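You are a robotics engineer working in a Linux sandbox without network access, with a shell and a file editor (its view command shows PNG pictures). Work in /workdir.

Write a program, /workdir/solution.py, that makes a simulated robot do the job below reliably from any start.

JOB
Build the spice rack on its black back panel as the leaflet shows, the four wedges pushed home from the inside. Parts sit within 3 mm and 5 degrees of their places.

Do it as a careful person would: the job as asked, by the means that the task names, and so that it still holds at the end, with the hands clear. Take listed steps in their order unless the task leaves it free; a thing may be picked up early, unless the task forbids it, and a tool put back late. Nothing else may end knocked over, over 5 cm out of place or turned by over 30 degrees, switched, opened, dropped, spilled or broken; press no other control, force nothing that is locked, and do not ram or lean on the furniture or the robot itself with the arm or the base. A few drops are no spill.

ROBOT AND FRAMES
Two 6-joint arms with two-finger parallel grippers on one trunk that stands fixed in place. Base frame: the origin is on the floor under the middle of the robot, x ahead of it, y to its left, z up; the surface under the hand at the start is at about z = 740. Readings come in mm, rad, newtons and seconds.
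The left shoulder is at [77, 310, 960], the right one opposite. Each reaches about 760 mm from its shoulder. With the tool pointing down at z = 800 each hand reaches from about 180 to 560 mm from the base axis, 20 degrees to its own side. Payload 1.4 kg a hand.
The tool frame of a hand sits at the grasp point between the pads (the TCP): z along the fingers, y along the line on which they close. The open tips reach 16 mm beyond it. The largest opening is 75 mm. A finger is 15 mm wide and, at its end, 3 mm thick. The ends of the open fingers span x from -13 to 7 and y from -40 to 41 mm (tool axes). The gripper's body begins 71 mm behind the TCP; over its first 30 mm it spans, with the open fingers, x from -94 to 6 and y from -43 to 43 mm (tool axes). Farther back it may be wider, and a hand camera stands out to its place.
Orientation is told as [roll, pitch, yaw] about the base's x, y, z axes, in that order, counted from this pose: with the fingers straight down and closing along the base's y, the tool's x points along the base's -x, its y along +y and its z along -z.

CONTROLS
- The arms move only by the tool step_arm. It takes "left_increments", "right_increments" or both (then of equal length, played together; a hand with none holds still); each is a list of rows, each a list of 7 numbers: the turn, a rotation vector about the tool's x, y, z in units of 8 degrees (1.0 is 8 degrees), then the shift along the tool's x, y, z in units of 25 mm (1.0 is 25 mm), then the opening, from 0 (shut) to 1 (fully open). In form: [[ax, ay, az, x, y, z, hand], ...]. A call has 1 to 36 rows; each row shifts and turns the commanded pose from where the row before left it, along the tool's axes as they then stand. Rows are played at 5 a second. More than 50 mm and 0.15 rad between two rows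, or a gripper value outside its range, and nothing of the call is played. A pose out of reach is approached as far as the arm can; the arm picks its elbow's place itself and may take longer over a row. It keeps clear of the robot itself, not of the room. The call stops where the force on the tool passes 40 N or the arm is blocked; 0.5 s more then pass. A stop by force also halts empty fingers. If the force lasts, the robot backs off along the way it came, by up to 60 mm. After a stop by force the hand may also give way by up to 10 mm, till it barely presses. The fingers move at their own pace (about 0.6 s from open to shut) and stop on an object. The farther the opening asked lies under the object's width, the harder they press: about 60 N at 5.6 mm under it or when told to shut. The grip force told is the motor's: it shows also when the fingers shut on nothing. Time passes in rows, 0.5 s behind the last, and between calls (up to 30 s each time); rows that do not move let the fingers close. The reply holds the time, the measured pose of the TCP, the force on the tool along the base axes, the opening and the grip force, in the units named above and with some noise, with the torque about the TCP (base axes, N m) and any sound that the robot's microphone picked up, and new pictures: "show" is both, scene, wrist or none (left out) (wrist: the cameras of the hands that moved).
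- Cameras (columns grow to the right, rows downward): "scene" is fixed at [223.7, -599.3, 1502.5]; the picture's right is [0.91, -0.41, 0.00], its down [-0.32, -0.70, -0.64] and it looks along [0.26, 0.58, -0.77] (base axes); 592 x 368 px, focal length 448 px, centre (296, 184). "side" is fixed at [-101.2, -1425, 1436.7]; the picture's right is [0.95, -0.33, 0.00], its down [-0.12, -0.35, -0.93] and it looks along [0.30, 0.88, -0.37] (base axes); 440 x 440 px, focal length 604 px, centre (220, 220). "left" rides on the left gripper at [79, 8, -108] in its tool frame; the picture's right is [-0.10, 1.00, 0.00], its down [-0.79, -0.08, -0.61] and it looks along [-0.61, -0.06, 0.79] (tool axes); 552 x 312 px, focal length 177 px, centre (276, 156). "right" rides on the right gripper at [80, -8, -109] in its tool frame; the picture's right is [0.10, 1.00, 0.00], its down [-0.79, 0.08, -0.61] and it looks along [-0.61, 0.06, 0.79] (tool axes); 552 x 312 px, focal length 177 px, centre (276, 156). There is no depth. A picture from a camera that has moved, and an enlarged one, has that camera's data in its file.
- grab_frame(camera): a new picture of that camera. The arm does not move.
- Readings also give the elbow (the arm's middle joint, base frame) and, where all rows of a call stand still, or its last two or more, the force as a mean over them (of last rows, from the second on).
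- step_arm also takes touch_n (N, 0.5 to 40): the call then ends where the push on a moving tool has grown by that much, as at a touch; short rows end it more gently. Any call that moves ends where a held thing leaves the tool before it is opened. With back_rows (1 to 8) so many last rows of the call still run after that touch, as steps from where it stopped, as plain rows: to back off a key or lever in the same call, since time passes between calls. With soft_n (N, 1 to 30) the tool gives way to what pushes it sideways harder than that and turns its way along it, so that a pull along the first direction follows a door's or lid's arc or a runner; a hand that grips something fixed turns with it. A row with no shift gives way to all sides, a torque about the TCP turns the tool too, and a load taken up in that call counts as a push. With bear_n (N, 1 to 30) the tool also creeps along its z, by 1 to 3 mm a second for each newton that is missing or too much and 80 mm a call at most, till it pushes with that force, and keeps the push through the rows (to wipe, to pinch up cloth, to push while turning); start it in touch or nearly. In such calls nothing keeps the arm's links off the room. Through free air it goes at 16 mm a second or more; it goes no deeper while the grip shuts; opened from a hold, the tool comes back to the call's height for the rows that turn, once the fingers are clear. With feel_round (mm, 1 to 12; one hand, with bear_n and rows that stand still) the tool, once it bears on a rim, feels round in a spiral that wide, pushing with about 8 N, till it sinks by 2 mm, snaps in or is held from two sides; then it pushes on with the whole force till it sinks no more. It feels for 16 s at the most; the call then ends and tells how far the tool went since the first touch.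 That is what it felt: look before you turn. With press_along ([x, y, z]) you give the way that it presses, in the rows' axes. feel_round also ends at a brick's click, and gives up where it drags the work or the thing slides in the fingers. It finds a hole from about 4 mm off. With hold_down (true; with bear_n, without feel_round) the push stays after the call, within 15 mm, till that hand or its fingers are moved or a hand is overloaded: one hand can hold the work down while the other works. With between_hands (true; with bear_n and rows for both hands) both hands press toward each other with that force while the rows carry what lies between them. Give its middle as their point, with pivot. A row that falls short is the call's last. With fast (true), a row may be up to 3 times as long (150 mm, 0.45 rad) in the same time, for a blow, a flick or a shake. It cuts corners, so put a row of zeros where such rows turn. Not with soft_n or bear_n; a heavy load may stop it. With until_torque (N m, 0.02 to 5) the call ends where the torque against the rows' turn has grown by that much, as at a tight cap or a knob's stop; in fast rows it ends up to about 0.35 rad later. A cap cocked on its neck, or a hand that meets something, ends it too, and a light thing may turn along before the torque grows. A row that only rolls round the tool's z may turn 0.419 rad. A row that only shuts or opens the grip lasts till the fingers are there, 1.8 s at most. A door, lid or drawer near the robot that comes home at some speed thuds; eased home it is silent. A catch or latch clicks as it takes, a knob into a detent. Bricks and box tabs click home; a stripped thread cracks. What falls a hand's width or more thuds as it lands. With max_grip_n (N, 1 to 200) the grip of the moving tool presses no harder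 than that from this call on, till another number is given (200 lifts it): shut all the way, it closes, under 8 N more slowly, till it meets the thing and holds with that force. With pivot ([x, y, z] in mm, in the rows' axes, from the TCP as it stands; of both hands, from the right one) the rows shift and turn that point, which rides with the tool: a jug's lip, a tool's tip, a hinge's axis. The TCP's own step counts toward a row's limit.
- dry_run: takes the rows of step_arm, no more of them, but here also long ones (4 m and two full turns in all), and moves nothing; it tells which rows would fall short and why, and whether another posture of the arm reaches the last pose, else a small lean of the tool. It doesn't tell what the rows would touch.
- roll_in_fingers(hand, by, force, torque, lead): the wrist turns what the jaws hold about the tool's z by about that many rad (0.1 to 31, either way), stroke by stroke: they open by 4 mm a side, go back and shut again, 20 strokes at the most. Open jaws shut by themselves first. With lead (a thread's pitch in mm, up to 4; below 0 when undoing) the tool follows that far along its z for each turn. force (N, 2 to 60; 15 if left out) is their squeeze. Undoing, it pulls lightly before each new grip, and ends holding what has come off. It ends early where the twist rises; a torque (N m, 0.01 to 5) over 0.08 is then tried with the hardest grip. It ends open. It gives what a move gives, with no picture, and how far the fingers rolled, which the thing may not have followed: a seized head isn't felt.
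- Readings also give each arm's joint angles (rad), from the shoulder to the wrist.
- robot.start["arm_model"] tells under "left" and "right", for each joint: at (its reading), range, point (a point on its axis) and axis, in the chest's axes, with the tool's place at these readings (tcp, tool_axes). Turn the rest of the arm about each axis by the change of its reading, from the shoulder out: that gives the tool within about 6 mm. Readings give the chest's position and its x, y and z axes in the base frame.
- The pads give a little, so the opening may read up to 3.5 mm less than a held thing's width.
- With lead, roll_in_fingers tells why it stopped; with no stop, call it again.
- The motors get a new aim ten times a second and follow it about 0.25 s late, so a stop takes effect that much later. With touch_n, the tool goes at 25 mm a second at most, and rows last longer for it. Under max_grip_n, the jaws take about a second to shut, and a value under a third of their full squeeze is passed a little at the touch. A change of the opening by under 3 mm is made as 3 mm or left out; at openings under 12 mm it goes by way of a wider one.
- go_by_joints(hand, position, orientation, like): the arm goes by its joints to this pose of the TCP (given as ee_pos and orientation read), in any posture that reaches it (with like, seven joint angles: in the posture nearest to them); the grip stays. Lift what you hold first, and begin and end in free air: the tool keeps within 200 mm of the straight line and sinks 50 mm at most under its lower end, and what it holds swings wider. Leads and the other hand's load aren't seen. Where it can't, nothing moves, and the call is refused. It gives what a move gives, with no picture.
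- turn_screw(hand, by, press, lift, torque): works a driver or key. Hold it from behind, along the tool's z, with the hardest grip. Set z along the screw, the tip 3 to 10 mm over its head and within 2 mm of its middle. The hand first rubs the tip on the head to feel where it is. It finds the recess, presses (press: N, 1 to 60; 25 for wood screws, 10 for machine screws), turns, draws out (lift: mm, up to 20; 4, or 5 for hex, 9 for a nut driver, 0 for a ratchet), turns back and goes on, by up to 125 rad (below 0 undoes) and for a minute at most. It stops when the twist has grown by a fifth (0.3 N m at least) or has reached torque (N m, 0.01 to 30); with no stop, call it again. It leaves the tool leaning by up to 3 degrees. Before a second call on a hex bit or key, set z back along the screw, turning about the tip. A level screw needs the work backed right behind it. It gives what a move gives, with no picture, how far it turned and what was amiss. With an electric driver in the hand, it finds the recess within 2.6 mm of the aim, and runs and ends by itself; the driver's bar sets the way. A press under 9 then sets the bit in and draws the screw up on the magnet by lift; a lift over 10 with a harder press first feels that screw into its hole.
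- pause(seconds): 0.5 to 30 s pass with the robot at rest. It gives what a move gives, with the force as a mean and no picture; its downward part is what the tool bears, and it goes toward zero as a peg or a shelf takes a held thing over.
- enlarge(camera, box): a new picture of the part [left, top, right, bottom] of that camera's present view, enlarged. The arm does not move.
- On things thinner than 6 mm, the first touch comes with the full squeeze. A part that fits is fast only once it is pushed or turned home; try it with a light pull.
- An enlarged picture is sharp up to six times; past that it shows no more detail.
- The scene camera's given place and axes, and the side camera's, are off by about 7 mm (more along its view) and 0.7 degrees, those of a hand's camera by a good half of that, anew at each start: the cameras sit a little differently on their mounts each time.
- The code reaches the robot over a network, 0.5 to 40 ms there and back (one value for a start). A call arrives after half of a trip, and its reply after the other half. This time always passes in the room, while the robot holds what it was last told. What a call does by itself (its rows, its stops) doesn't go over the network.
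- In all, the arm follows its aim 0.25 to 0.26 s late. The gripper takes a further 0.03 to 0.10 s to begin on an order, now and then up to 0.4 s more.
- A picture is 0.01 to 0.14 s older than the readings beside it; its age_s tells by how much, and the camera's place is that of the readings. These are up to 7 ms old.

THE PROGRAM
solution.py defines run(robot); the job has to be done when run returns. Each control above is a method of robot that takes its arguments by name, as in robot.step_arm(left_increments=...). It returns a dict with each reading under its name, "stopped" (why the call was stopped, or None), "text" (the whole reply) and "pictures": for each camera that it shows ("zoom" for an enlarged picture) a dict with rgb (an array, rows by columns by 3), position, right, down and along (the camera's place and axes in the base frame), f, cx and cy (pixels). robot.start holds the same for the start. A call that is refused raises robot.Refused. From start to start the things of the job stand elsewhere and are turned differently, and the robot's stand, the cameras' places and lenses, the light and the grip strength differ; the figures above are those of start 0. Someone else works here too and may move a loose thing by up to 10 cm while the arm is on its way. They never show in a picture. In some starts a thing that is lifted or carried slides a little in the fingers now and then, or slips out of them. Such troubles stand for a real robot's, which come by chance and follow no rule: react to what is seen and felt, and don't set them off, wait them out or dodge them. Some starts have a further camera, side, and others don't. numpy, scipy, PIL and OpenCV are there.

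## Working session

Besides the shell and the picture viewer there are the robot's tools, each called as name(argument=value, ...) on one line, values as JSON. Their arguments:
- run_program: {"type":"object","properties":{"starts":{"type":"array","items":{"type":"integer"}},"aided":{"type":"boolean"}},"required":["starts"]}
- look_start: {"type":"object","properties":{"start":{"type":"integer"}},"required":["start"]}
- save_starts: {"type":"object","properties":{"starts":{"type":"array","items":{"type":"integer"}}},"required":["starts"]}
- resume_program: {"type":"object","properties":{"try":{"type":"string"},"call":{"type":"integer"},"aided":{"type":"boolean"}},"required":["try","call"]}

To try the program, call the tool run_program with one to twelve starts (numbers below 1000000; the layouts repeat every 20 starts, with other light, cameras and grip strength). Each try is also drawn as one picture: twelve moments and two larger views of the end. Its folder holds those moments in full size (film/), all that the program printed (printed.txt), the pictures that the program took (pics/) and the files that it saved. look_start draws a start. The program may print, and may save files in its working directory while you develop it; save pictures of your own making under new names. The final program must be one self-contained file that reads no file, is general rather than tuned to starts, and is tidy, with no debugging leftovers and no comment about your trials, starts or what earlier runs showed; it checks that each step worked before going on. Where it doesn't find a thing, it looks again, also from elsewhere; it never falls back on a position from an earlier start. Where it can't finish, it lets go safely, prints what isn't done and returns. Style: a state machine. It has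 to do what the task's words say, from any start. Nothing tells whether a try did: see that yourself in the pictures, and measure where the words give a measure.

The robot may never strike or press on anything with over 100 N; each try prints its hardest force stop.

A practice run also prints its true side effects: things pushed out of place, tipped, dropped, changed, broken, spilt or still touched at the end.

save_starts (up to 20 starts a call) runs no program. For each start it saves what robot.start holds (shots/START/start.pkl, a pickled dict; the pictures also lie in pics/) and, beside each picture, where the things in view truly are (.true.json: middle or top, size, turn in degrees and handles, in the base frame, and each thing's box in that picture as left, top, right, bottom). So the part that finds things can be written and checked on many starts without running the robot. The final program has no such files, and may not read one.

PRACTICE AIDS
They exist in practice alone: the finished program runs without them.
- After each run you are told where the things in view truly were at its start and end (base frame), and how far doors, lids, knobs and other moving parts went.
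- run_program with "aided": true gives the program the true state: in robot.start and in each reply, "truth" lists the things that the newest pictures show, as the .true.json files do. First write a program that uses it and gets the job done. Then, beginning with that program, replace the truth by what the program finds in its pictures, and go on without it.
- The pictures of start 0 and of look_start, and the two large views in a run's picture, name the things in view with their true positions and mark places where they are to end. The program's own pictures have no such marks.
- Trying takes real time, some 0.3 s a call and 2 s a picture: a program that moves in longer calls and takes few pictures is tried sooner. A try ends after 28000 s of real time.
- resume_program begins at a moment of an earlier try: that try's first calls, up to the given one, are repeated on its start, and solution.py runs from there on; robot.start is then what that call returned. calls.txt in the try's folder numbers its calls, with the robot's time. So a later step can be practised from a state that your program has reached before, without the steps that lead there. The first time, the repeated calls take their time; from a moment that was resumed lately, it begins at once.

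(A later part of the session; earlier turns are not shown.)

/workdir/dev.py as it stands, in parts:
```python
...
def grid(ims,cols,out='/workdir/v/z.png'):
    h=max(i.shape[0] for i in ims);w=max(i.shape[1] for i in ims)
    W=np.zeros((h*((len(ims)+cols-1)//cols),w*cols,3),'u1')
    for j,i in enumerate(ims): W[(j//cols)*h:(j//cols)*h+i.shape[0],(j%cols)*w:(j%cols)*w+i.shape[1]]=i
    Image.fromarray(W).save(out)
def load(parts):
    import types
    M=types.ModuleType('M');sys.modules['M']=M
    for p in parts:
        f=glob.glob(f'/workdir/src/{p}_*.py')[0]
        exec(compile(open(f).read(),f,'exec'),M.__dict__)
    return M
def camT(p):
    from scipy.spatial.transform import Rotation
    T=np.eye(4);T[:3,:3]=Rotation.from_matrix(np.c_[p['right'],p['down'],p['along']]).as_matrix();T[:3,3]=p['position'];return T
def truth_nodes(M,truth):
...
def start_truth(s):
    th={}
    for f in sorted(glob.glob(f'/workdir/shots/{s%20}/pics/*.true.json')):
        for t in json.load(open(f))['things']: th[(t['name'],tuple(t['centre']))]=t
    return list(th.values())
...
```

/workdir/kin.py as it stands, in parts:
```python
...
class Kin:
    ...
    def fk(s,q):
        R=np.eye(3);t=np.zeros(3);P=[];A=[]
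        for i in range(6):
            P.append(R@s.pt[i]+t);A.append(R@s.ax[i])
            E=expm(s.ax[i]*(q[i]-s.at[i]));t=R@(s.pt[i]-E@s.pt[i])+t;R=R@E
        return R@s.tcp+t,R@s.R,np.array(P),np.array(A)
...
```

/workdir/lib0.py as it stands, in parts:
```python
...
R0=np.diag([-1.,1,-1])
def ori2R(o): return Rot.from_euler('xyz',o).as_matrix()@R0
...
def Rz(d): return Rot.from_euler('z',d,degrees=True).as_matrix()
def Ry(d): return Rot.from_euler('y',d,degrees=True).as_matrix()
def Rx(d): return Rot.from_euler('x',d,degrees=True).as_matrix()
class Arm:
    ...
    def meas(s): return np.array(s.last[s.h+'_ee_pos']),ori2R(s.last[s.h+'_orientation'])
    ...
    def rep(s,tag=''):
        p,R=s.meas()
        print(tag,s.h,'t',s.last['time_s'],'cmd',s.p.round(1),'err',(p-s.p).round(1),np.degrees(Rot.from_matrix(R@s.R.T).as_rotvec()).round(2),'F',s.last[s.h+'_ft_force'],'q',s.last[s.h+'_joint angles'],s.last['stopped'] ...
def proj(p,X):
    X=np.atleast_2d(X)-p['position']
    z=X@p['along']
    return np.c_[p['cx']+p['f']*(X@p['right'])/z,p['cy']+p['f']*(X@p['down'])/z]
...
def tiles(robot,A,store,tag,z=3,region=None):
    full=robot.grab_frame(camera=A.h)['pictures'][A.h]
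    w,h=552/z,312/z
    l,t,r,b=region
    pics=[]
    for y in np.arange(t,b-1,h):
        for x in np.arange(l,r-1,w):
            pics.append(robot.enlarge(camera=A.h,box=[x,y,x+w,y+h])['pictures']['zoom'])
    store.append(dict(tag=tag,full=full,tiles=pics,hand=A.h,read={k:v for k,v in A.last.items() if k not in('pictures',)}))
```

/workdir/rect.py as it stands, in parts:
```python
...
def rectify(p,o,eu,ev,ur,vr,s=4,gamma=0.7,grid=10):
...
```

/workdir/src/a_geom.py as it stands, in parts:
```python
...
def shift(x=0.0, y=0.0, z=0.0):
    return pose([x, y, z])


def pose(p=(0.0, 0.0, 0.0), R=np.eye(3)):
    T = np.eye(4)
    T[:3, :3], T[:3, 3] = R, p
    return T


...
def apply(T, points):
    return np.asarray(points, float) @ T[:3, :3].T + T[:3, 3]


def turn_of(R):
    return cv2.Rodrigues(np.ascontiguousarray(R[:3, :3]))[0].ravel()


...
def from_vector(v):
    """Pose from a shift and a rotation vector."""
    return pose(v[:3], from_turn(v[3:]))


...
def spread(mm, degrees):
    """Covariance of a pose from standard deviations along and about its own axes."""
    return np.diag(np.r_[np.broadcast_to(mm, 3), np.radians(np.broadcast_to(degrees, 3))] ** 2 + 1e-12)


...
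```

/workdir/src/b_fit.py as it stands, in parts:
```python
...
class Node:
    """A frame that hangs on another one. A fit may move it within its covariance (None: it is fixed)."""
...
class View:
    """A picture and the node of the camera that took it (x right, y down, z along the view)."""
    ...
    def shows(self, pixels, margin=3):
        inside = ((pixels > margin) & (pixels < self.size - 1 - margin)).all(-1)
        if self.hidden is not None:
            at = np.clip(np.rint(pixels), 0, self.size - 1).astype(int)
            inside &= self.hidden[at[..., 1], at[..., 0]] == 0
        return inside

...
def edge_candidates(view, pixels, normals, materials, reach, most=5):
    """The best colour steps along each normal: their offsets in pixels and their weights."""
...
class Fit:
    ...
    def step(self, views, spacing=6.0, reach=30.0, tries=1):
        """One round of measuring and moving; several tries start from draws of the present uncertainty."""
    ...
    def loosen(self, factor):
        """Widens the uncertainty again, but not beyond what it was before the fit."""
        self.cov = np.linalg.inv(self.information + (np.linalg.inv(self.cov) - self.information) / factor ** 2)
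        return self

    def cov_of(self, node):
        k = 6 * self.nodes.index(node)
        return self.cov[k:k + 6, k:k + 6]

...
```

```bash
cd /workdir; cat > kcal.py <<'E'
from dev import *
from kin import Kin,J as JI
from lib0 import ori2R
M=load('ab');globals().update(M.__dict__)
def mask(p):
    P=np.array([[228,122],[140,210],[120,240],[190,312],[400,312],[450,230],[330,122],[316,122],[316,205],[236,205],[236,122]],float)
    m=np.zeros((312,552),'u1');cv2.fillPoly(m,[np.rint((P-[276,156])*p['f']/176.7+[p['cx'],p['cy']]).astype('i4')],1);return m
out={}
for s in (3,12):
    am,S=pickle.load(open(f'runs/007_start{s}/S.pkl','rb'))
    for e in S:
        if e['tag']=='finger': continue
        th=truth_nodes(M,start_truth(s))
        cle=[Node(t.local@shift(0,sg*(t.board.size[1]/2+4.5),11-t.board.size[2]/2),board=CLEAT) for t in th if t.board in(SIDE,SHELF,DIVIDER) for sg in(-1,1)]
        for t in th: t.cov=spread([.3,.3,.05],[.05,.05,.3]) if t.board in(BACK,RAIL,WEDGE) else spread([.1,.2,.05],[.5,.05,.1])
        T0=camT(e['pics'][0]);cam=Node(T0.copy(),spread(10,2.5));vs=[View(p,cam,mask(p)) for p in e['pics']]
        F=Fit(th,cle,vs).step(vs[:1],8,40,400).loosen(8).step(vs[:1],6,10).loosen(4).step(vs,8,8)
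        q=np.array(e['read'][e['hand']+'_joint angles'])[JI]
        fr=sum(F.found[t]*F.count[t] for t in th)/sum(F.count.values())
        out.setdefault((s,e['hand']),[]).append((e['tag'],q,T0,cam.local,F.cov_of(cam),fr,pose(e['read'][e['hand']+'_ee_pos'],ori2R(e['read'][e['hand']+'_orientation']))))
pickle.dump(out,open('kcal.pkl','wb'))
E
python3 kcal.py; cat > kcal2.py <<'E'
from dev import *
from kin import Kin,J as JI
M=load('ab');globals().update(M.__dict__)
from scipy.optimize import least_squares
out=pickle.load(open('kcal.pkl','rb'))
for (s,h),D in out.items():
    K=Kin(pickle.load(open(f'shots/{s}/start.pkl','rb'))['arm_model'][h])
    P=[d for d in D if d[0]=='pose' and d[5]>.55]
    print('==',s,h,len(P),'found',np.array([d[5] for d in D if d[0]=='pose']).round(1))
    E=np.array([np.r_[d[3][:3,3]-d[2][:3,3],np.degrees(turn_of(d[3][:3,:3]@d[2][:3,:3].T))] for d in P]);print('raw mean',E.mean(0),'sd',E.std(0))
    def torque(q):
        t,R,Pt,A=K.fk(q);pts=[((Pt[1]+Pt[2])/2,1.4,1),((Pt[2]+Pt[3])/2,1.,2),(Pt[3],.45,3),(Pt[4],.4,4),((Pt[5]+t)/2-R[:,0]*20-R[:,2]*20,.9,5)]
        return np.array([sum(np.cross(c-Pt[j],[0,0,-9.81*m])@A[j] for c,m,k in pts if k>=j)/1000 for j in range(6)])
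    for mode in (0,1,2):
        def res(x,raw=False):
            r=[]
            for d in P:
                q=d[1];dq=x[6:12]+(x[12:18]*torque(q) if mode else 0)
                a=pose(*K.fk(q)[:2][::1]);b=pose(*K.fk(q+dq)[:2]);T=b@inv(a)@d[2]@from_vector(x[:6])
                if mode==2: T=from_vector(x[18:24])@T
                r.append(np.r_[T[:3,3]-d[3][:3,3],np.degrees(turn_of(T[:3,:3]@d[3][:3,:3].T))])
            r=np.array(r)
            if raw: return r
            return np.r_[(r/[1,1,1,.3,.3,.3]).ravel(),x/np.r_[[5,5,10,.008,.008,.008],[.04]*6,[.02]*6,[3,3,3,.005,.005,.005]]]
        x=least_squares(res,np.zeros(24),loss='soft_l1',x_scale=np.r_[[5,5,10,.008,.008,.008],[.04]*12,[3,3,3,.005,.005,.005]]).x
        print(mode,'rms',res(x,True).std(0),'mount',x[:3],np.degrees(x[3:6]),'off',np.degrees(x[6:12]),'flex',np.degrees(x[12:18]))
    Fi=[d for d in D if d[0].startswith('fine')]
    E=np.array([np.r_[d[3][:3,3]-d[2][:3,3],np.degrees(turn_of(d[3][:3,:3]@d[2][:3,:3].T))] for d in Fi]);print('fine sd',E.std(0), 'step sd',np.diff(E,axis=0).std(0))
    if h=='left' and s==12:
        for d,e in zip(Fi,E): print(d[6][:3,3]-Fi[0][6][:3,3],e-E.mean(0))
E
python3 kcal2.py
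```

```text
== 3 right 22 found [0.8 0.6 0.8 0.7 0.7 0.9 0.7 0.7 0.9 0.8 0.7 0.7 0.7 0.7 0.8 0.9 0.8 0.8 0.6 0.7 0.7 0.8]
raw mean [-2.61 -3.43  3.56 -0.19 -0.35  1.35] sd [4.23 3.2  0.8  0.3  0.34 0.14]
0 rms [0.55 0.85 0.56 0.25 0.08 0.15] mount [-1.5   1.12 -7.47] [ 0.05 -0.05 -0.07] off [ 0.16 -0.13  0.58 -0.69  0.05 -1.27] flex [0. 0. 0. 0. 0. 0.]
1 rms [0.54 0.83 0.38 0.22 0.1  0.14] mount [-1.49 -0.18 -6.1 ] [-0.04 -0.04 -0.06] off [ 0.17 -0.74 -0.69 -0.34  0.08 -1.26] flex [-0.    0.05  0.17  0.14  0.71 -0.  ]
2 rms [0.57 0.63 0.34 0.15 0.08 0.14] mount [-1.53  0.85 -6.83] [-0.01  0.02 -0.02] off [-0.29  0.56 -1.55 -0.21 -0.15 -1.6 ] flex [-0.    0.    0.19  0.23  0.53 -0.  ]
fine sd [0.44 0.52 0.18 0.02 0.03 0.11] step sd [0.36 0.36 0.17 0.02 0.03 0.07]
== 3 left 20 found [0.7 0.7 0.6 0.6 0.7 0.7 0.6 0.8 0.6 0.7 0.7 0.6 0.6 0.6 0.7 0.6 0.5 0.6 0.7 0.7 0.8 0.5]
raw mean [-2.04  2.52 -0.18 -1.12 -0.32  0.84] sd [0.64 1.54 1.82 0.24 0.29 0.19]
0 rms [1.19 0.76 1.5  0.29 0.12 0.15] mount [ 1.61 -0.39 -2.32] [-0.21  0.03 -0.04] off [-0.44 -0.57  1.19 -1.13 -0.89  0.48] flex [0. 0. 0. 0. 0. 0.]
1 rms [1.02 0.81 0.78 0.22 0.23 0.15] mount [ 1.39 -2.76  0.19] [-0.25  0.06 -0.02] off [-0.45 -1.91 -0.83 -0.53 -0.91  0.46] flex [ 0.    0.11  0.27  0.24  1.04 -0.  ]
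2 rms [0.48 0.68 0.49 0.18 0.12 0.15] mount [ 1.31 -0.93 -1.81] [-0.21  0.08  0.  ] off [-0.5   0.23 -0.59 -0.65 -1.09  0.53] flex [-0.    0.04  0.07  0.13  0.71 -0.  ]
fine sd [0.39 0.58 0.18 0.03 0.03 0.11] step sd [0.33 0.47 0.17 0.02 0.02 0.07]
== 12 right 22 found [0.7 0.7 0.8 0.7 0.8 0.8 0.7 0.8 0.8 0.7 0.8 0.8 0.8 0.8 0.8 0.9 0.8 0.8 0.7 0.7 0.8 0.8]
raw mean [ 2.77 -2.51 -1.78 -0.51  1.72  0.25] sd [2.33 1.53 1.16 0.6  0.26 0.17]
0 rms [0.62 1.25 1.17 0.22 0.11 0.14] mount [3.31 2.28 0.13] [-0.08  0.02 -0.1 ] off [-0.84  1.33 -0.86  1.32 -0.59 -0.97] flex [0. 0. 0. 0. 0. 0.]
1 rms [0.6  1.17 0.8  0.21 0.14 0.14] mount [3.28 2.33 0.3 ] [-0.18 -0.01 -0.12] off [-0.85  1.96 -3.56  1.31 -0.59 -0.98] flex [-0.   -0.06  0.46  0.12  0.34  0.  ]
2 rms [0.41 0.56 0.48 0.16 0.09 0.13] mount [ 3.47 -1.34  2.85] [-0.27 -0.06 -0.15] off [-0.53  0.05 -1.85  1.71 -0.68 -0.55] flex [ 0.    0.02  0.33  0.2   0.8  -0.  ]
fine sd [0.34 0.51 0.23 0.03 0.05 0.08] step sd [0.35 0.46 0.22 0.03 0.05 0.07]
== 12 left 22 found [0.7 0.7 0.7 0.7 0.8 0.9 0.7 0.8 0.7 0.7 0.6 0.6 0.7 0.7 0.6 0.6 0.8 0.7 0.9 0.8 0.8 0.7]
raw mean [-0.06  1.9   0.46 -1.36  0.76  0.68] sd [2.59 1.3  2.6  0.35 0.34 0.27]
0 rms [1.04 0.67 1.45 0.21 0.12 0.15] mount [-2.31  0.14  0.05] [-0.03 -0.    0.05] off [-0.83 -0.26  0.6  -0.13 -1.65  0.11] flex [0. 0. 0. 0. 0. 0.]
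1 rms [0.96 0.71 0.87 0.18 0.12 0.15] mount [-2.43 -1.63  2.11] [-0.09  0.08  0.11] off [-0.84 -1.46 -0.37  0.19 -1.7   0.09] flex [0.   0.09 0.11 0.51 0.85 0.  ]
2 rms [0.44 0.6  0.51 0.13 0.07 0.14] mount [-2.4   0.39  0.27] [-0.03  0.12  0.13] off [-0.71  0.12  0.07 -0.2  -1.96  0.32] flex [ 0.    0.04 -0.02  0.34  0.65  0.  ]
fine sd [0.35 0.5  0.17 0.02 0.04 0.09] step sd [0.32 0.4  0.2  0.03 0.04 0.07]
[0. 0. 0.] [-0.5  -0.27 -0.1   0.   -0.04 -0.16]
[ 1.8 -1.   0.9] [-0.4  -0.51  0.31 -0.02 -0.04 -0.13]
[ 3.7 -0.6  1.6] [-0.39 -0.31  0.16 -0.01 -0.04 -0.14]
[ 1.7 -0.4  0.5] [ 0.15  0.12  0.   -0.04  0.09 -0.03]
[ 0.5 -0.2  0.1] [ 0.05 -0.03 -0.16  0.02  0.03 -0.02]
[-2.2  1.  -0.5] [ 0.19  0.29 -0.16  0.02  0.04  0.02]
[-3.6  0.9 -0.8] [ 0.61  0.61 -0.26  0.02  0.04  0.11]
[-5.  1. -1.] [ 0.53  0.75 -0.23  0.03  0.06  0.18]
[-4.3  1.  -0.6] [ 0.41  0.92 -0.05  0.    0.02  0.11]
[-2.9  0.7  0.6] [-0.05  0.27 -0.02  0.02 -0.01  0.04]
[-1.4  1.3  1.6] [-0.55 -0.54 -0.05  0.01 -0.03 -0.09]
[-1.8  2.9  0.9] [-0.11 -0.33  0.28 -0.06  0.07 -0.05]
[-2.1  4.5  0.3] [-0.33 -0.74  0.1   0.03  0.01 -0.08]
[-0.8  3.4  1.5] [-0.29 -0.46  0.02  0.01 -0.05 -0.04]
[-1.   2.7  1.5] [ 0.14  0.05  0.    0.02 -0.05  0.05]
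[-1.2  1.5  1.9] [ 0.59  0.82  0.25 -0.02 -0.03  0.17]
[-1.8  0.   1.5] [ 0.43  1.02  0.33 -0.02 -0.04  0.16]
[-0.4 -1.9  2. ] [ 0.58  0.93  0.3  -0.02 -0.04  0.15]
[-0.5 -0.3  0.9] [-0.1   0.02  0.01 -0.02 -0.01 -0.01]
[-0.3  0.3  0.8] [-0.4  -0.45  0.02 -0.03 -0.02 -0.09]
[0.  0.9 0.9] [-0.5  -0.61  0.01  0.    0.   -0.1 ]
[0.4 0.5 2.3] [-0.52 -0.62 -0.11 -0.   -0.01 -0.08]
[-0.3  0.5  3. ] [ 0.07 -0.19 -0.18  0.04  0.02 -0.02]
[-1.7  1.   1.9] [ 0.25  0.11 -0.12  0.02  0.03  0.02]
[-1.4  1.3  1.5] [ 0.1  -0.23  0.22  0.    0.   -0.04]
[-2.3  1.8  0.3] [-0.25 -0.33 -0.31  0.02  0.03 -0.03]
[-2.1  1.5 -0.9] [-0.08 -0.25  0.04 -0.01 -0.02 -0.  ]
[-2.3  1.  -1.2] [ 0.22  0.17 -0.06 -0.01 -0.01  0.06]
[-2.2  1.3 -1.1] [ 0.2  -0.   -0.17 -0.   -0.01  0.04]
[-0.8  0.8  0.6] [-0.07 -0.21 -0.07  0.   -0.01 -0.01]
```

```bash
cd /workdir
python3 -c "
from dev import *
ims=[]
for s in (3,12):
    am,S=pickle.load(open(f'runs/007_start{s}/S.pkl','rb'))
    F=[e for e in S if e['tag']=='finger']
    for k in (0,2,3,5,7,8):
        e=F[k];print(e['hand'],e['read'][e['hand']+'_width'])
        ims.append((255*(e['pics'][1]['rgb']/255.)**.6).astype('u1'))
grid(ims,3)
"
```

```text
right 75.0
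right 23.0
right 0.0
left 75.0
left 23.0
left 0.0
right 75.0
right 22.9
right 0.0
left 75.0
left 22.9
left 0.0
```

View /workdir/v/z.png

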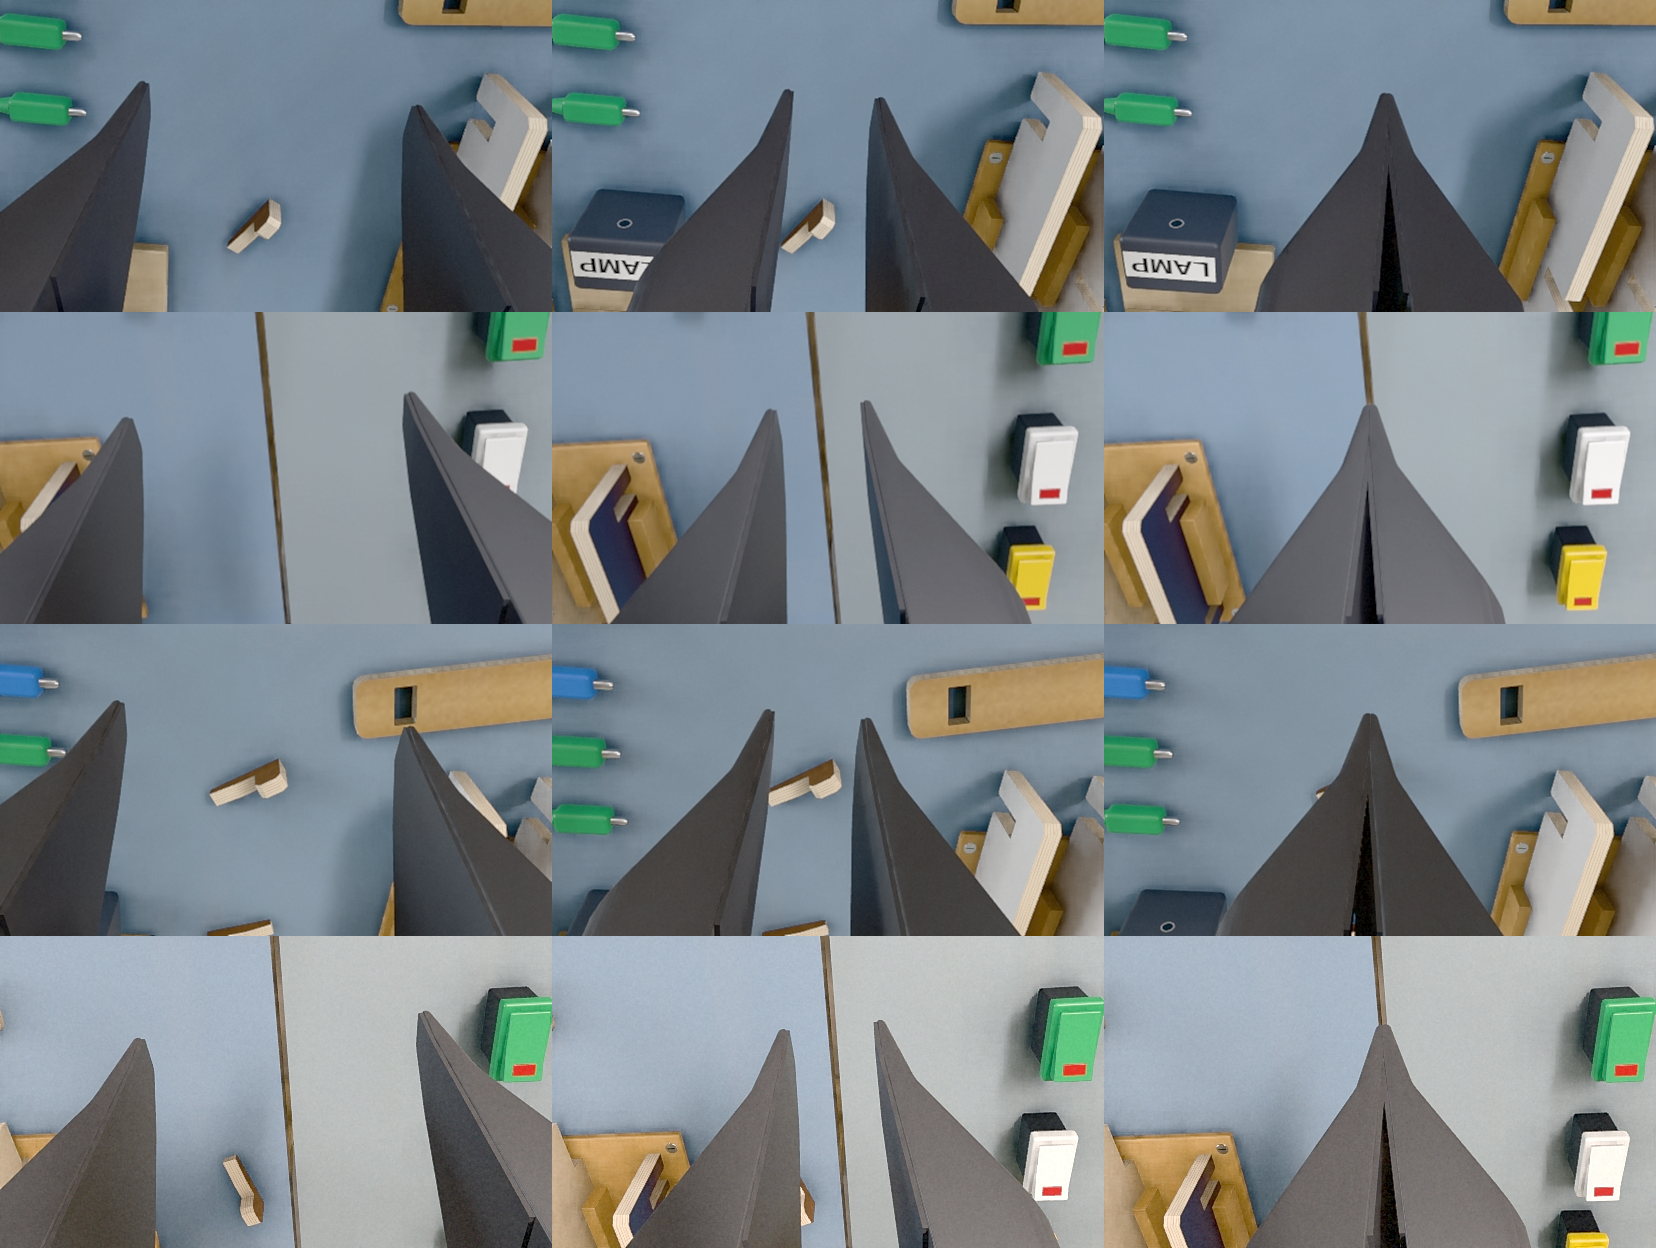

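```bash
cd /workdir; cat > solution.py <<'E'
import os,sys
sys.path.insert(0,'/workdir')
from lib0 import *
from kin import *
def go(A,p,R,n=1,g=None):
    for i in range(n):
        A.p,A.R=A.meas();A.go(p,R,g=g,show='none')
def run(robot):
    A=Arm(robot,'right');S=[]
    sd=robot.start['pictures']['side']
    p=np.array([400,-380,900.]);v=p+[0,0,40]-sd['position'];v/=np.linalg.norm(v)
    az=np.degrees(np.arctan2(v[1],v[0]));el=np.degrees(np.arcsin(v[2]))
    for R,g in((Rz(az-90)@Rx(el)@R0,.12),(Rz(az)@Ry(-el)@R0,1),(Rz(az)@Ry(-el)@R0,.12)):
        go(A,p,R,3,g);A.rep();print(A.last['text'][-300:])
        pm,Rm=A.meas()
        for c,w in((pm-Rm[:,2]*100,75),(pm-Rm[:,2]*35,36.6)):
            u=proj(sd,c)[0]
            S.append((pm,Rm,robot.enlarge(camera='side',box=[u[0]-w,u[1]-w,u[0]+w,u[1]+w])['pictures']['zoom']))
    pickle.dump(S,open('S.pkl','wb'))
    go(A,[350,-380,900],R0,2)
    r=A.go([700,-380,900],R0,show='none');print(r['text'],r['stopped'])
    A.rep();print(robot.dry_run(right_increments=[[0,0,0,-4,0,0,1]]))
    go(A,[250,-250,830],Rz(80)@R0,1);print(A.last['text'][-400:],A.last['stopped'])
    go(A,[220,-250,790],Rz(80)@R0,1);print(A.last['text'][-400:],A.last['stopped'])
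E
```

```text
(no output)
```

run_program(starts=[10], aided=true)

```text
start 10: the program ran to its end; ended at 21 s after 21 calls; force stops 0; side effects: none; picture: runs/008_start10/film.png
truly, at the start (base frame, mm): spice rack back middle [382.0, -19.0, 746.0], turned -89.0 degrees; birch side panel middle [400.0, 210.0, 795.0], turned 0.0 degrees; white shelf strip middle [400.0, -215.0, 776.0], turned 0.0 degrees; oak guard rail middle [226.0, 82.0, 744.0], turned -95.0 degrees; walnut wedge middle [501.0, 310.0, 751.0], turned -164.0 degrees; walnut wedge middle [210.0, 279.0, 751.0], turned 101.0 degrees; birch side panel middle [400.0, 155.0, 795.0], turned 0.0 degrees; white shelf strip middle [400.0, -270.0, 776.0], turned 0.0 degrees; oak guard rail middle [218.0, -194.0, 744.0], turned -96.0 degrees; walnut wedge middle [317.0, -353.0, 751.0], turned 88.0 degrees; walnut wedge middle [519.0, -359.0, 751.0], turned -128.0 degrees; black divider middle [400.0, 265.0, 776.0], turned 0.0 degrees; leaflet middle [643.0, 41.0, 873.0], turned -92.0 degrees; green plug middle [282.0, -521.0, 747.0], turned 0.0 degrees; white rocker switch middle [340.0, 510.0, 760.0], turned -90.0 degrees; green plug middle [327.0, -521.0, 747.0], turned 0.0 degrees
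truly, at the end (base frame, mm): spice rack back middle [382.0, -19.0, 746.0], turned -89.0 degrees; birch side panel middle [400.0, 210.0, 795.0], turned 0.0 degrees; white shelf strip middle [400.0, -215.0, 776.0], turned 0.0 degrees; oak guard rail middle [226.0, 82.0, 744.0], turned -95.0 degrees; walnut wedge middle [501.0, 310.0, 751.0], turned -164.0 degrees; walnut wedge middle [210.0, 279.0, 751.0], turned 101.0 degrees; birch side panel middle [400.0, 155.0, 795.0], turned 0.0 degrees; white shelf strip middle [400.0, -270.0, 776.0], turned 0.0 degrees; oak guard rail middle [218.0, -194.0, 744.0], turned -96.0 degrees; walnut wedge middle [317.0, -353.0, 751.0], turned 88.0 degrees; walnut wedge middle [519.0, -359.0, 751.0], turned -128.0 degrees; black divider middle [400.0, 265.0, 776.0], turned 0.0 degrees; blue plug middle [242.0, -521.0, 747.0], turned 0.0 degrees; blue plug middle [197.0, -521.0, 747.0], turned 0.0 degrees; green plug middle [282.0, -521.0, 747.0], turned 0.0 degrees; green plug middle [327.0, -521.0, 747.0], turned 0.0 degrees
': [501.0, 310.0, 751.0], 'size': [46.0, 9.0, 22.0], 'yaw': -164.0, 'tilt': 0, 'foot_top_z': [740.0, 762.0]}, {'name': 'walnut wedge', 'centre': [210.0, 279.0, 751.0], 'size': [46.0, 9.0, 22.0], 'yaw': 101.0, 'tilt': 0, 'foot_top_z': [740.0, 762.0]}, {'name': 'birch side panel', 'centre': [400.0, 155.0, 795.0], 'size': [190.0, 12.0, 98.0], 'yaw': 0.0, 'tilt': 0, 'foot_top_z': [746.0, 844.0]}, {'name': 'white shelf strip', 'centre': [400.0, -270.0, 776.0], 'size': [244.0, 9.0, 60.0], 'yaw': 0.0, 'tilt': 0, 'foot_top_z': [746.0, 806.0]}, {'name': 'oak guard rail', 'centre': [218.0, -194.0, 744.0], 'size': [254.0, 34.0, 9.0], 'yaw': -96.0, 'tilt': 0, 'foot_top_z': [740.0, 749.0]}, {'name': 'walnut wedge', 'centre':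 [317.0, -353.0, 751.0], 'size': [46.0, 9.0, 22.0], 'yaw': 88.0, 'tilt': 0, 'foot_top_z': [740.0, 762.0]}, {'name': 'walnut wedge', 'centre': [519.0, -359.0, 751.0], 'size': [46.0, 9.0, 22.0], 'yaw': -128.0, 'tilt': 0, 'foot_top_z': [740.0, 762.0]}, {'name': 'black divider', 'centre': [400.0, 265.0, 776.0], 'size': [122.0, 9.0, 60.0], 'yaw': 0.0, 'tilt': 0, 'foot_top_z': [746.0, 806.0]}, {'name': 'green plug', 'centre': [327.0, -521.0, 747.0], 'size': [14.0, 14.0, 52.0], 'yaw': 0.0, 'tilt': 90, 'foot_top_z': [740.0, 754.0]}, {'name': 'green plug', 'centre': [282.0, -521.0, 747.0], 'size': [14.0, 14.0, 52.0], 'yaw': 0.0, 'tilt': 90, 'foot_top_z': [740.0, 754.0]}, {'name': 'blue plug', 'centre': [242.0, -521.0, 747.0], 'size': [14.0, 14.0, 52.0], 'yaw': 0.0, 'tilt': 90, 'foot_top_z': [740.0, 754.0]}, {'name': 'leaflet', 'centre': [643.0, 41.0, 873.0], 'size': [420.0, 193.0, 265.0], 'yaw': -92.0, 'tilt': 0, 'foot_top_z': [740.0, 1005.0]}], 'pictures': {}}
04, -0.002, 1.386]
right_ft_force: [3.3, 1.0, -0.9]
right_ft_torque: [0.02, 0.05, -0.02]
right_width: 8.6
right_gripper_force: 0.1
right_joint angles: [0.445, -0.002, 0.0, 2.468, 0.677, 1.567, -0.941]
right_elbow: [77.9, -292.0, 1224.1]
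right joints allow a turn about the tool's z of: [3.316, -1.047]
chest position: [-0.1, 0.0, 960.0]
chest axes: [[1.0, 0.0, 0.0], [0.0, 1.0, 0.0], [0.0, 0.0, 1.0]] None
0.002, -0.004, 1.407]
right_ft_force: [-0.4, -1.6, 2.0]
right_ft_torque: [0.0, 0.06, 0.08]
right_width: 8.6
right_gripper_force: 0.0
right_joint angles: [0.508, 0.038, 0.0, 2.648, 0.45, 1.569, -0.899]
right_elbow: [86.1, -285.0, 1223.9]
right joints allow a turn about the tool's z of: [3.142, -0.349]
chest position: [-0.1, 0.0, 960.0]
chest axes: [[1.0, 0.0, 0.0], [0.0, 1.0, 0.0], [0.0, 0.0, 1.0]] None
```

```bash
cd /workdir; grep -v -E "^(left|right)_|^chest|^time" runs/008_start10/printed.txt | cut -c1-500 | head -30; cat > t1.py <<'E'
from rect import *
S=pickle.load(open('runs/008_start10/S.pkl','rb'))
ims=[]
for k,(p,R,pic) in enumerate(S):
    eu=R[:,0] if k<2 else R[:,1]
    if k%2==0: ims.append(rectify(pic,p,eu,-R[:,2],(-150,150),(-50,270),2,.5,20))
    else: ims.append(rectify(pic,p,eu,-R[:,2],(-75,75),(-45,115),4,.5,10))
from dev import grid
grid(ims[::2]+ims[1::2],3)
E
python3 t1.py
```

```text
 right t 3.9 cmd [ 400. -380.  900.] err [-1.3  0.4 -1.5] [-0.14  0.15  0.05] F [8.9, -1.2, 0.4] q [-0.176, 0.674, 0.0, 1.295, 1.395, 1.85, 0.681] None
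h: 8.0
right joints allow a turn about the tool's z of: [1.396, -2.793]
 right t 9.4 cmd [ 400. -380.  900.] err [0.3 0.1 0.1] [ 0.21 -0.07  0.37] F [-4.2, -0.7, -1.0] q [-0.033, 0.674, 0.0, 1.351, 1.372, 1.812, -0.75] None
 74.9
right joints allow a turn about the tool's z of: [2.967, -1.222]
 right t 12.3 cmd [ 400. -380.  900.] err [-0.2 -0.1  0.2] [ 0.09 -0.02  0.05] F [1.9, 0.3, 0.4] q [-0.033, 0.672, 0.0, 1.353, 1.372, 1.812, -0.747] None
 8.6
right joints allow a turn about the tool's z of: [2.967, -1.222]
right hand out of reach, approached as far as the arm can: row 6 (row 6: joint 4 at its end (1 is at the shoulder); short by 16.0 mm and 0.0 rad)
right joints allow a turn about the tool's z of: [2.269, -1.92]
 right t 16.9 cmd [ 700. -380.  900.] err [-191.    -1.8    1.3] [-0.17 -0.52 -0.29] F [-8.3, 1.0, -1.1] q [-0.164, 1.068, 0.0, 0.524, 1.541, 1.574, -0.159] None
{'stopped': None, 'text': 'right hand would fall short: row 1 (row 1: joint 4 at its end (1 is at the shoulder); short by 99.0 mm and 0.0 rad; no clear posture reaches the last pose from here; it does with the tool turned by [0.0, -0.524, 0.0] rad about the base axes)', 'right hand would fall short': 'row 1 (row 1: joint 4 at its end (1 is at the shoulder); short by 99.0 mm and 0.0 rad; no clear posture reaches the last pose from here; it does with the tool turned by [0.0, -0.524, 0.0] rad about
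04, -0.002, 1.386]
right joints allow a turn about the tool's z of: [3.316, -1.047]
0.002, -0.004, 1.407]
right joints allow a turn about the tool's z of: [3.142, -0.349]
```

View /workdir/v/z.png

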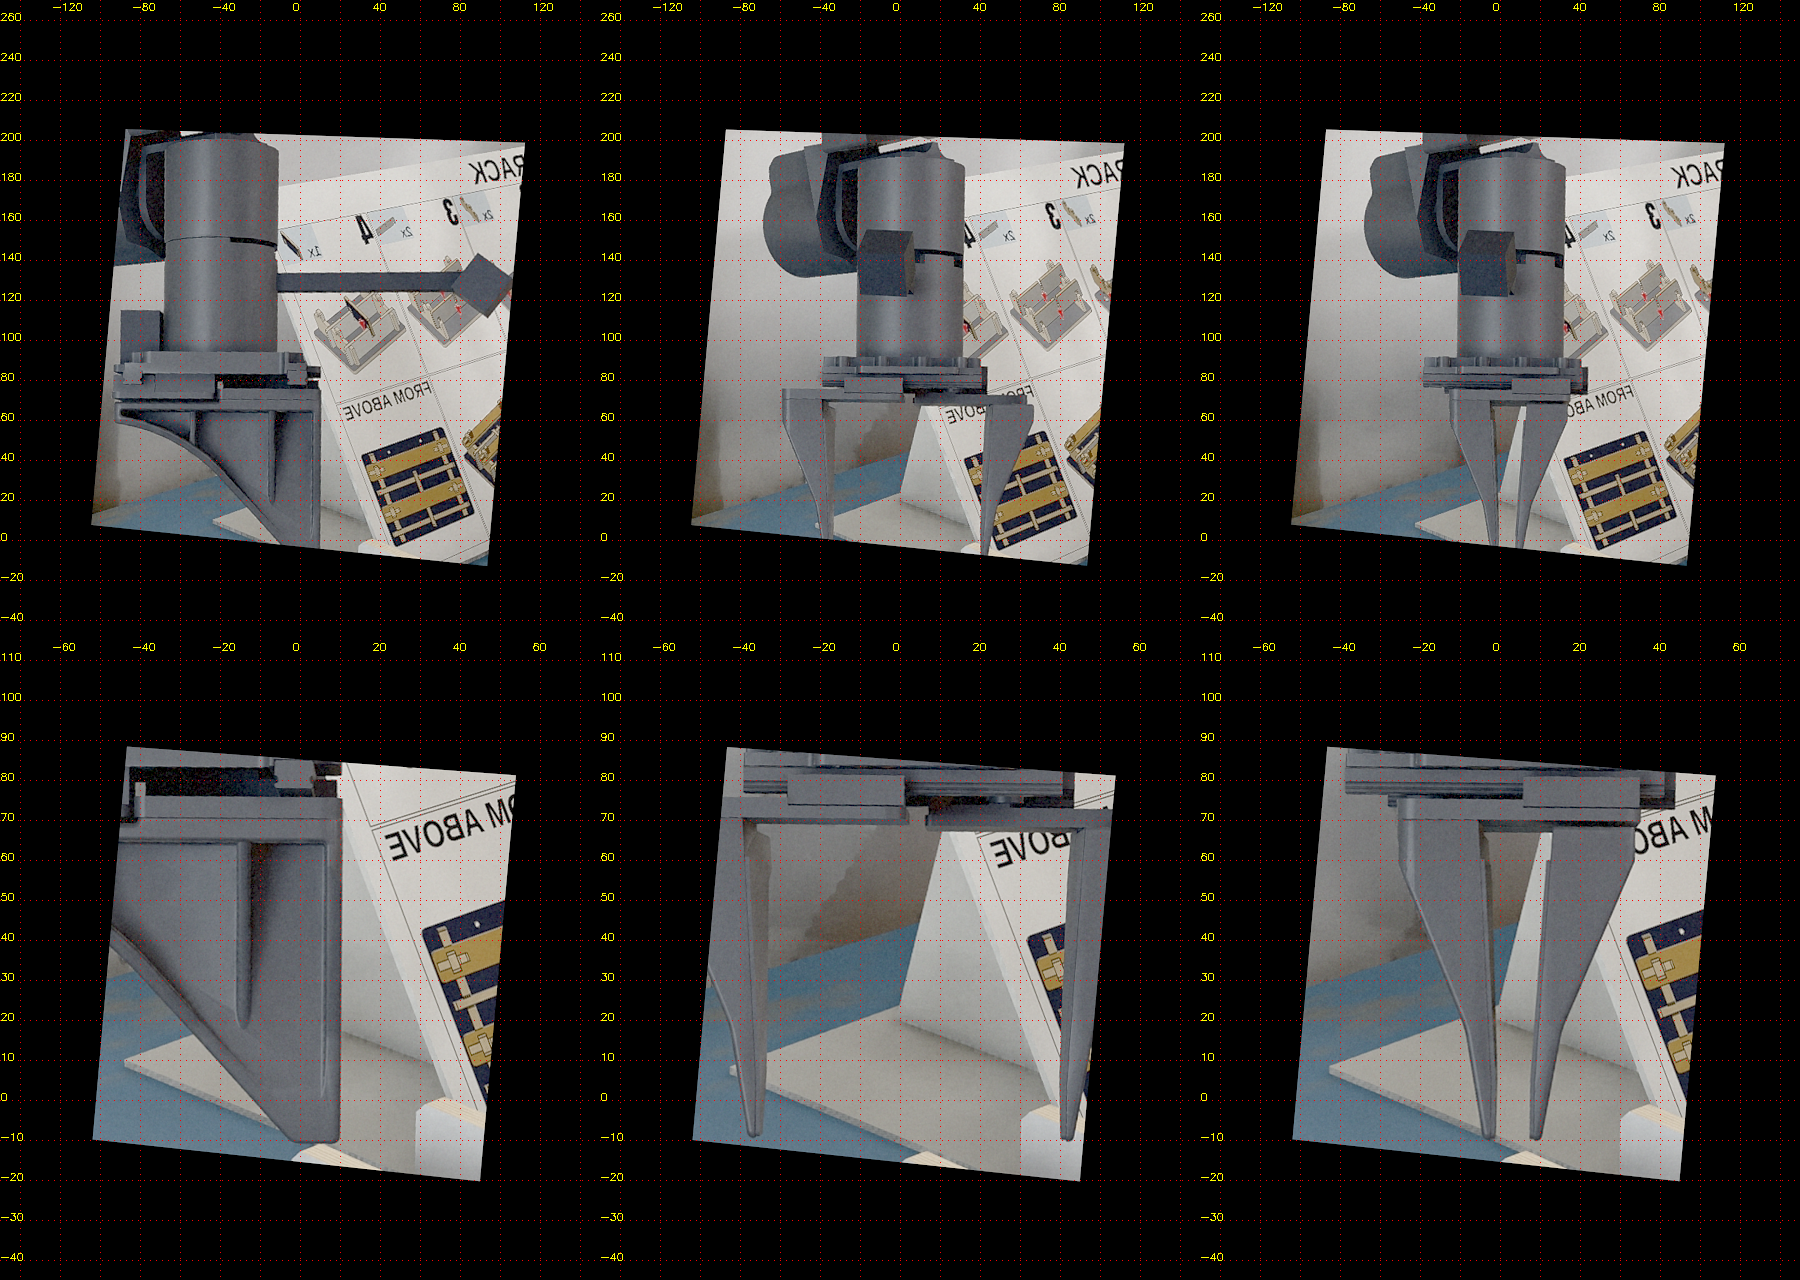

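```bash
cd /workdir
cat > fing.py <<'E'
from dev import *
from lib0 import ori2R
from scipy.optimize import least_squares
M=load('ab');globals().update(M.__dict__)
data=[]
for s in (3,12):
    am,S=pickle.load(open(f'runs/007_start{s}/S.pkl','rb'))
    for h in('left','right'):
        F=[e for e in S if e['tag']=='finger' and e['hand']==h]
        e=F[0];M0=inv(pose(e['read'][h+'_ee_pos'],ori2R(e['read'][h+'_orientation'])))@camT(e['pics'][0])
        data.append((M0,[(e['pics'][1],e['read'][h+'_width']) for e in F[:4]]))
print(data[0][0],data[1][0])
def segs(x,w):
    a0,z1,a1,a2,x0,x2,g0,g2=x
    out=[]
    for sg in(-1,1):
        P=lambda X,Y,Z:np.array([X,sg*(w/2+Y),Z])
        out+=[(P(6.5,a0,15),P(6.5,a1,z1),sg),(P(6.5,a1,z1),P(6.5,a2,-45),sg),(P(6.5,.6,16),P(6.5,a0-.6,16),0)]
        if w>20: out+=[(P(x0,g0,14),P(x2,g2,-25),-sg)]
    return out
x=np.array([3,-13,7.5,20,-6,-43,0,1.3]);mt=np.zeros((4,6))
def proj(p,T,X):
    c=apply(inv(T),X);return np.array([p['cx'],p['cy']])-.5+p['f']*c[...,:2]/c[...,2:]
for it,R in enumerate((25,25,12,6,4,3,2,2)):
    obs=[]
    for k,(M0,P) in enumerate(data):
        T=M0@from_vector(mt[k])
        for p,w in P:
            v=View(p,Node(T))
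            for j,(a,b,sg) in enumerate(segs(x,w)):
                n=25 if sg else 3
                X=a+(b-a)*np.linspace(.1,.9,n)[:,None];px=proj(p,T,X);d=px[-1]-px[0];nn=np.array([-d[1],d[0]])/np.hypot(*d)
                if sg: nn*=np.sign(nn[0]*sg)
                else: nn*=-np.sign(nn[1])
                ok=v.shows(px)
                if not ok.any():continue
                px=px[ok];N=np.tile(nn,(len(px),1));o,wt=edge_candidates(v,px,N,np.tile([NAVY,UNKNOWN],(len(px),1)),np.full(len(px),R))
                g=wt[:,0]>.3;obs.append((k,p,w,j,(px+o[:,:1]*N)[g]))
    def res(z):
        r=[]
        for k,p,w,j,q in obs:
            a,b,sg=segs(z[:8],w)[j];u=proj(p,data[k][0]@from_vector(z[8+6*k:14+6*k]),np.array([a,b]));d=u[1]-u[0]
            r.append((q-u[0])@[-d[1],d[0]]/np.hypot(*d))
        return np.r_[np.concatenate(r),(z[8:].reshape(4,6)/[5,5,8,.004,.004,.004]).ravel(),(z[:8]-[3,-13,7.5,20,-6,-43,0,1.3])/[1,3,2,3,1,2,.3,1]]
    o=least_squares(res,np.r_[x,mt.ravel()],loss='cauchy',f_scale=max(.5,R/5),x_scale=np.r_[np.ones(8),np.tile([1,1,1,.01,.01,.01],4)],max_nfev=25);x=o.x[:8];mt=o.x[8:].reshape(4,6)
print(x,np.median(abs(o.fun)));print(mt*[1,1,1,57,57,57])
ims=[]
for k,(M0,P) in enumerate(data[:2]):
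    for p,w in (P[0],P[2],P[3]):
        im=(255*(p['rgb']/255.)**.6).astype('u1')
        for a,b,sg in segs(x,w):
            for q in proj(p,M0@from_vector(mt[k]),a+(b-a)*np.linspace(0,1,12)[:,None]): cv2.circle(im,(int(q[0]*16),int(q[1]*16)),8,(255,0,0),-1,cv2.LINE_AA,4)
        ims.append(im)
grid(ims,3)
E
python3 fing.py
```

```text
[[  -0.09   -0.79   -0.61   80.18]
 [   1.     -0.07   -0.06    7.57]
 [  -0.     -0.61    0.79 -109.79]
 [   0.      0.      0.      1.  ]] [[   0.1    -0.79   -0.61   80.04]
 [   1.      0.08    0.06   -7.86]
 [  -0.     -0.61    0.79 -109.64]
 [   0.      0.      0.      1.  ]]
[  1.91 -11.31   6.34  19.93 -12.45 -49.77  -0.37   2.02] 0.31248972445384193
[[ 1.53  0.99  4.04  1.06  0.16  0.05]
 [-0.53  1.83 -1.22  1.07 -0.39  0.33]
 [-1.34  1.67  4.82  1.19  0.06  0.36]
 [ 2.99  1.43  7.87  1.13 -0.13  0.07]]
```

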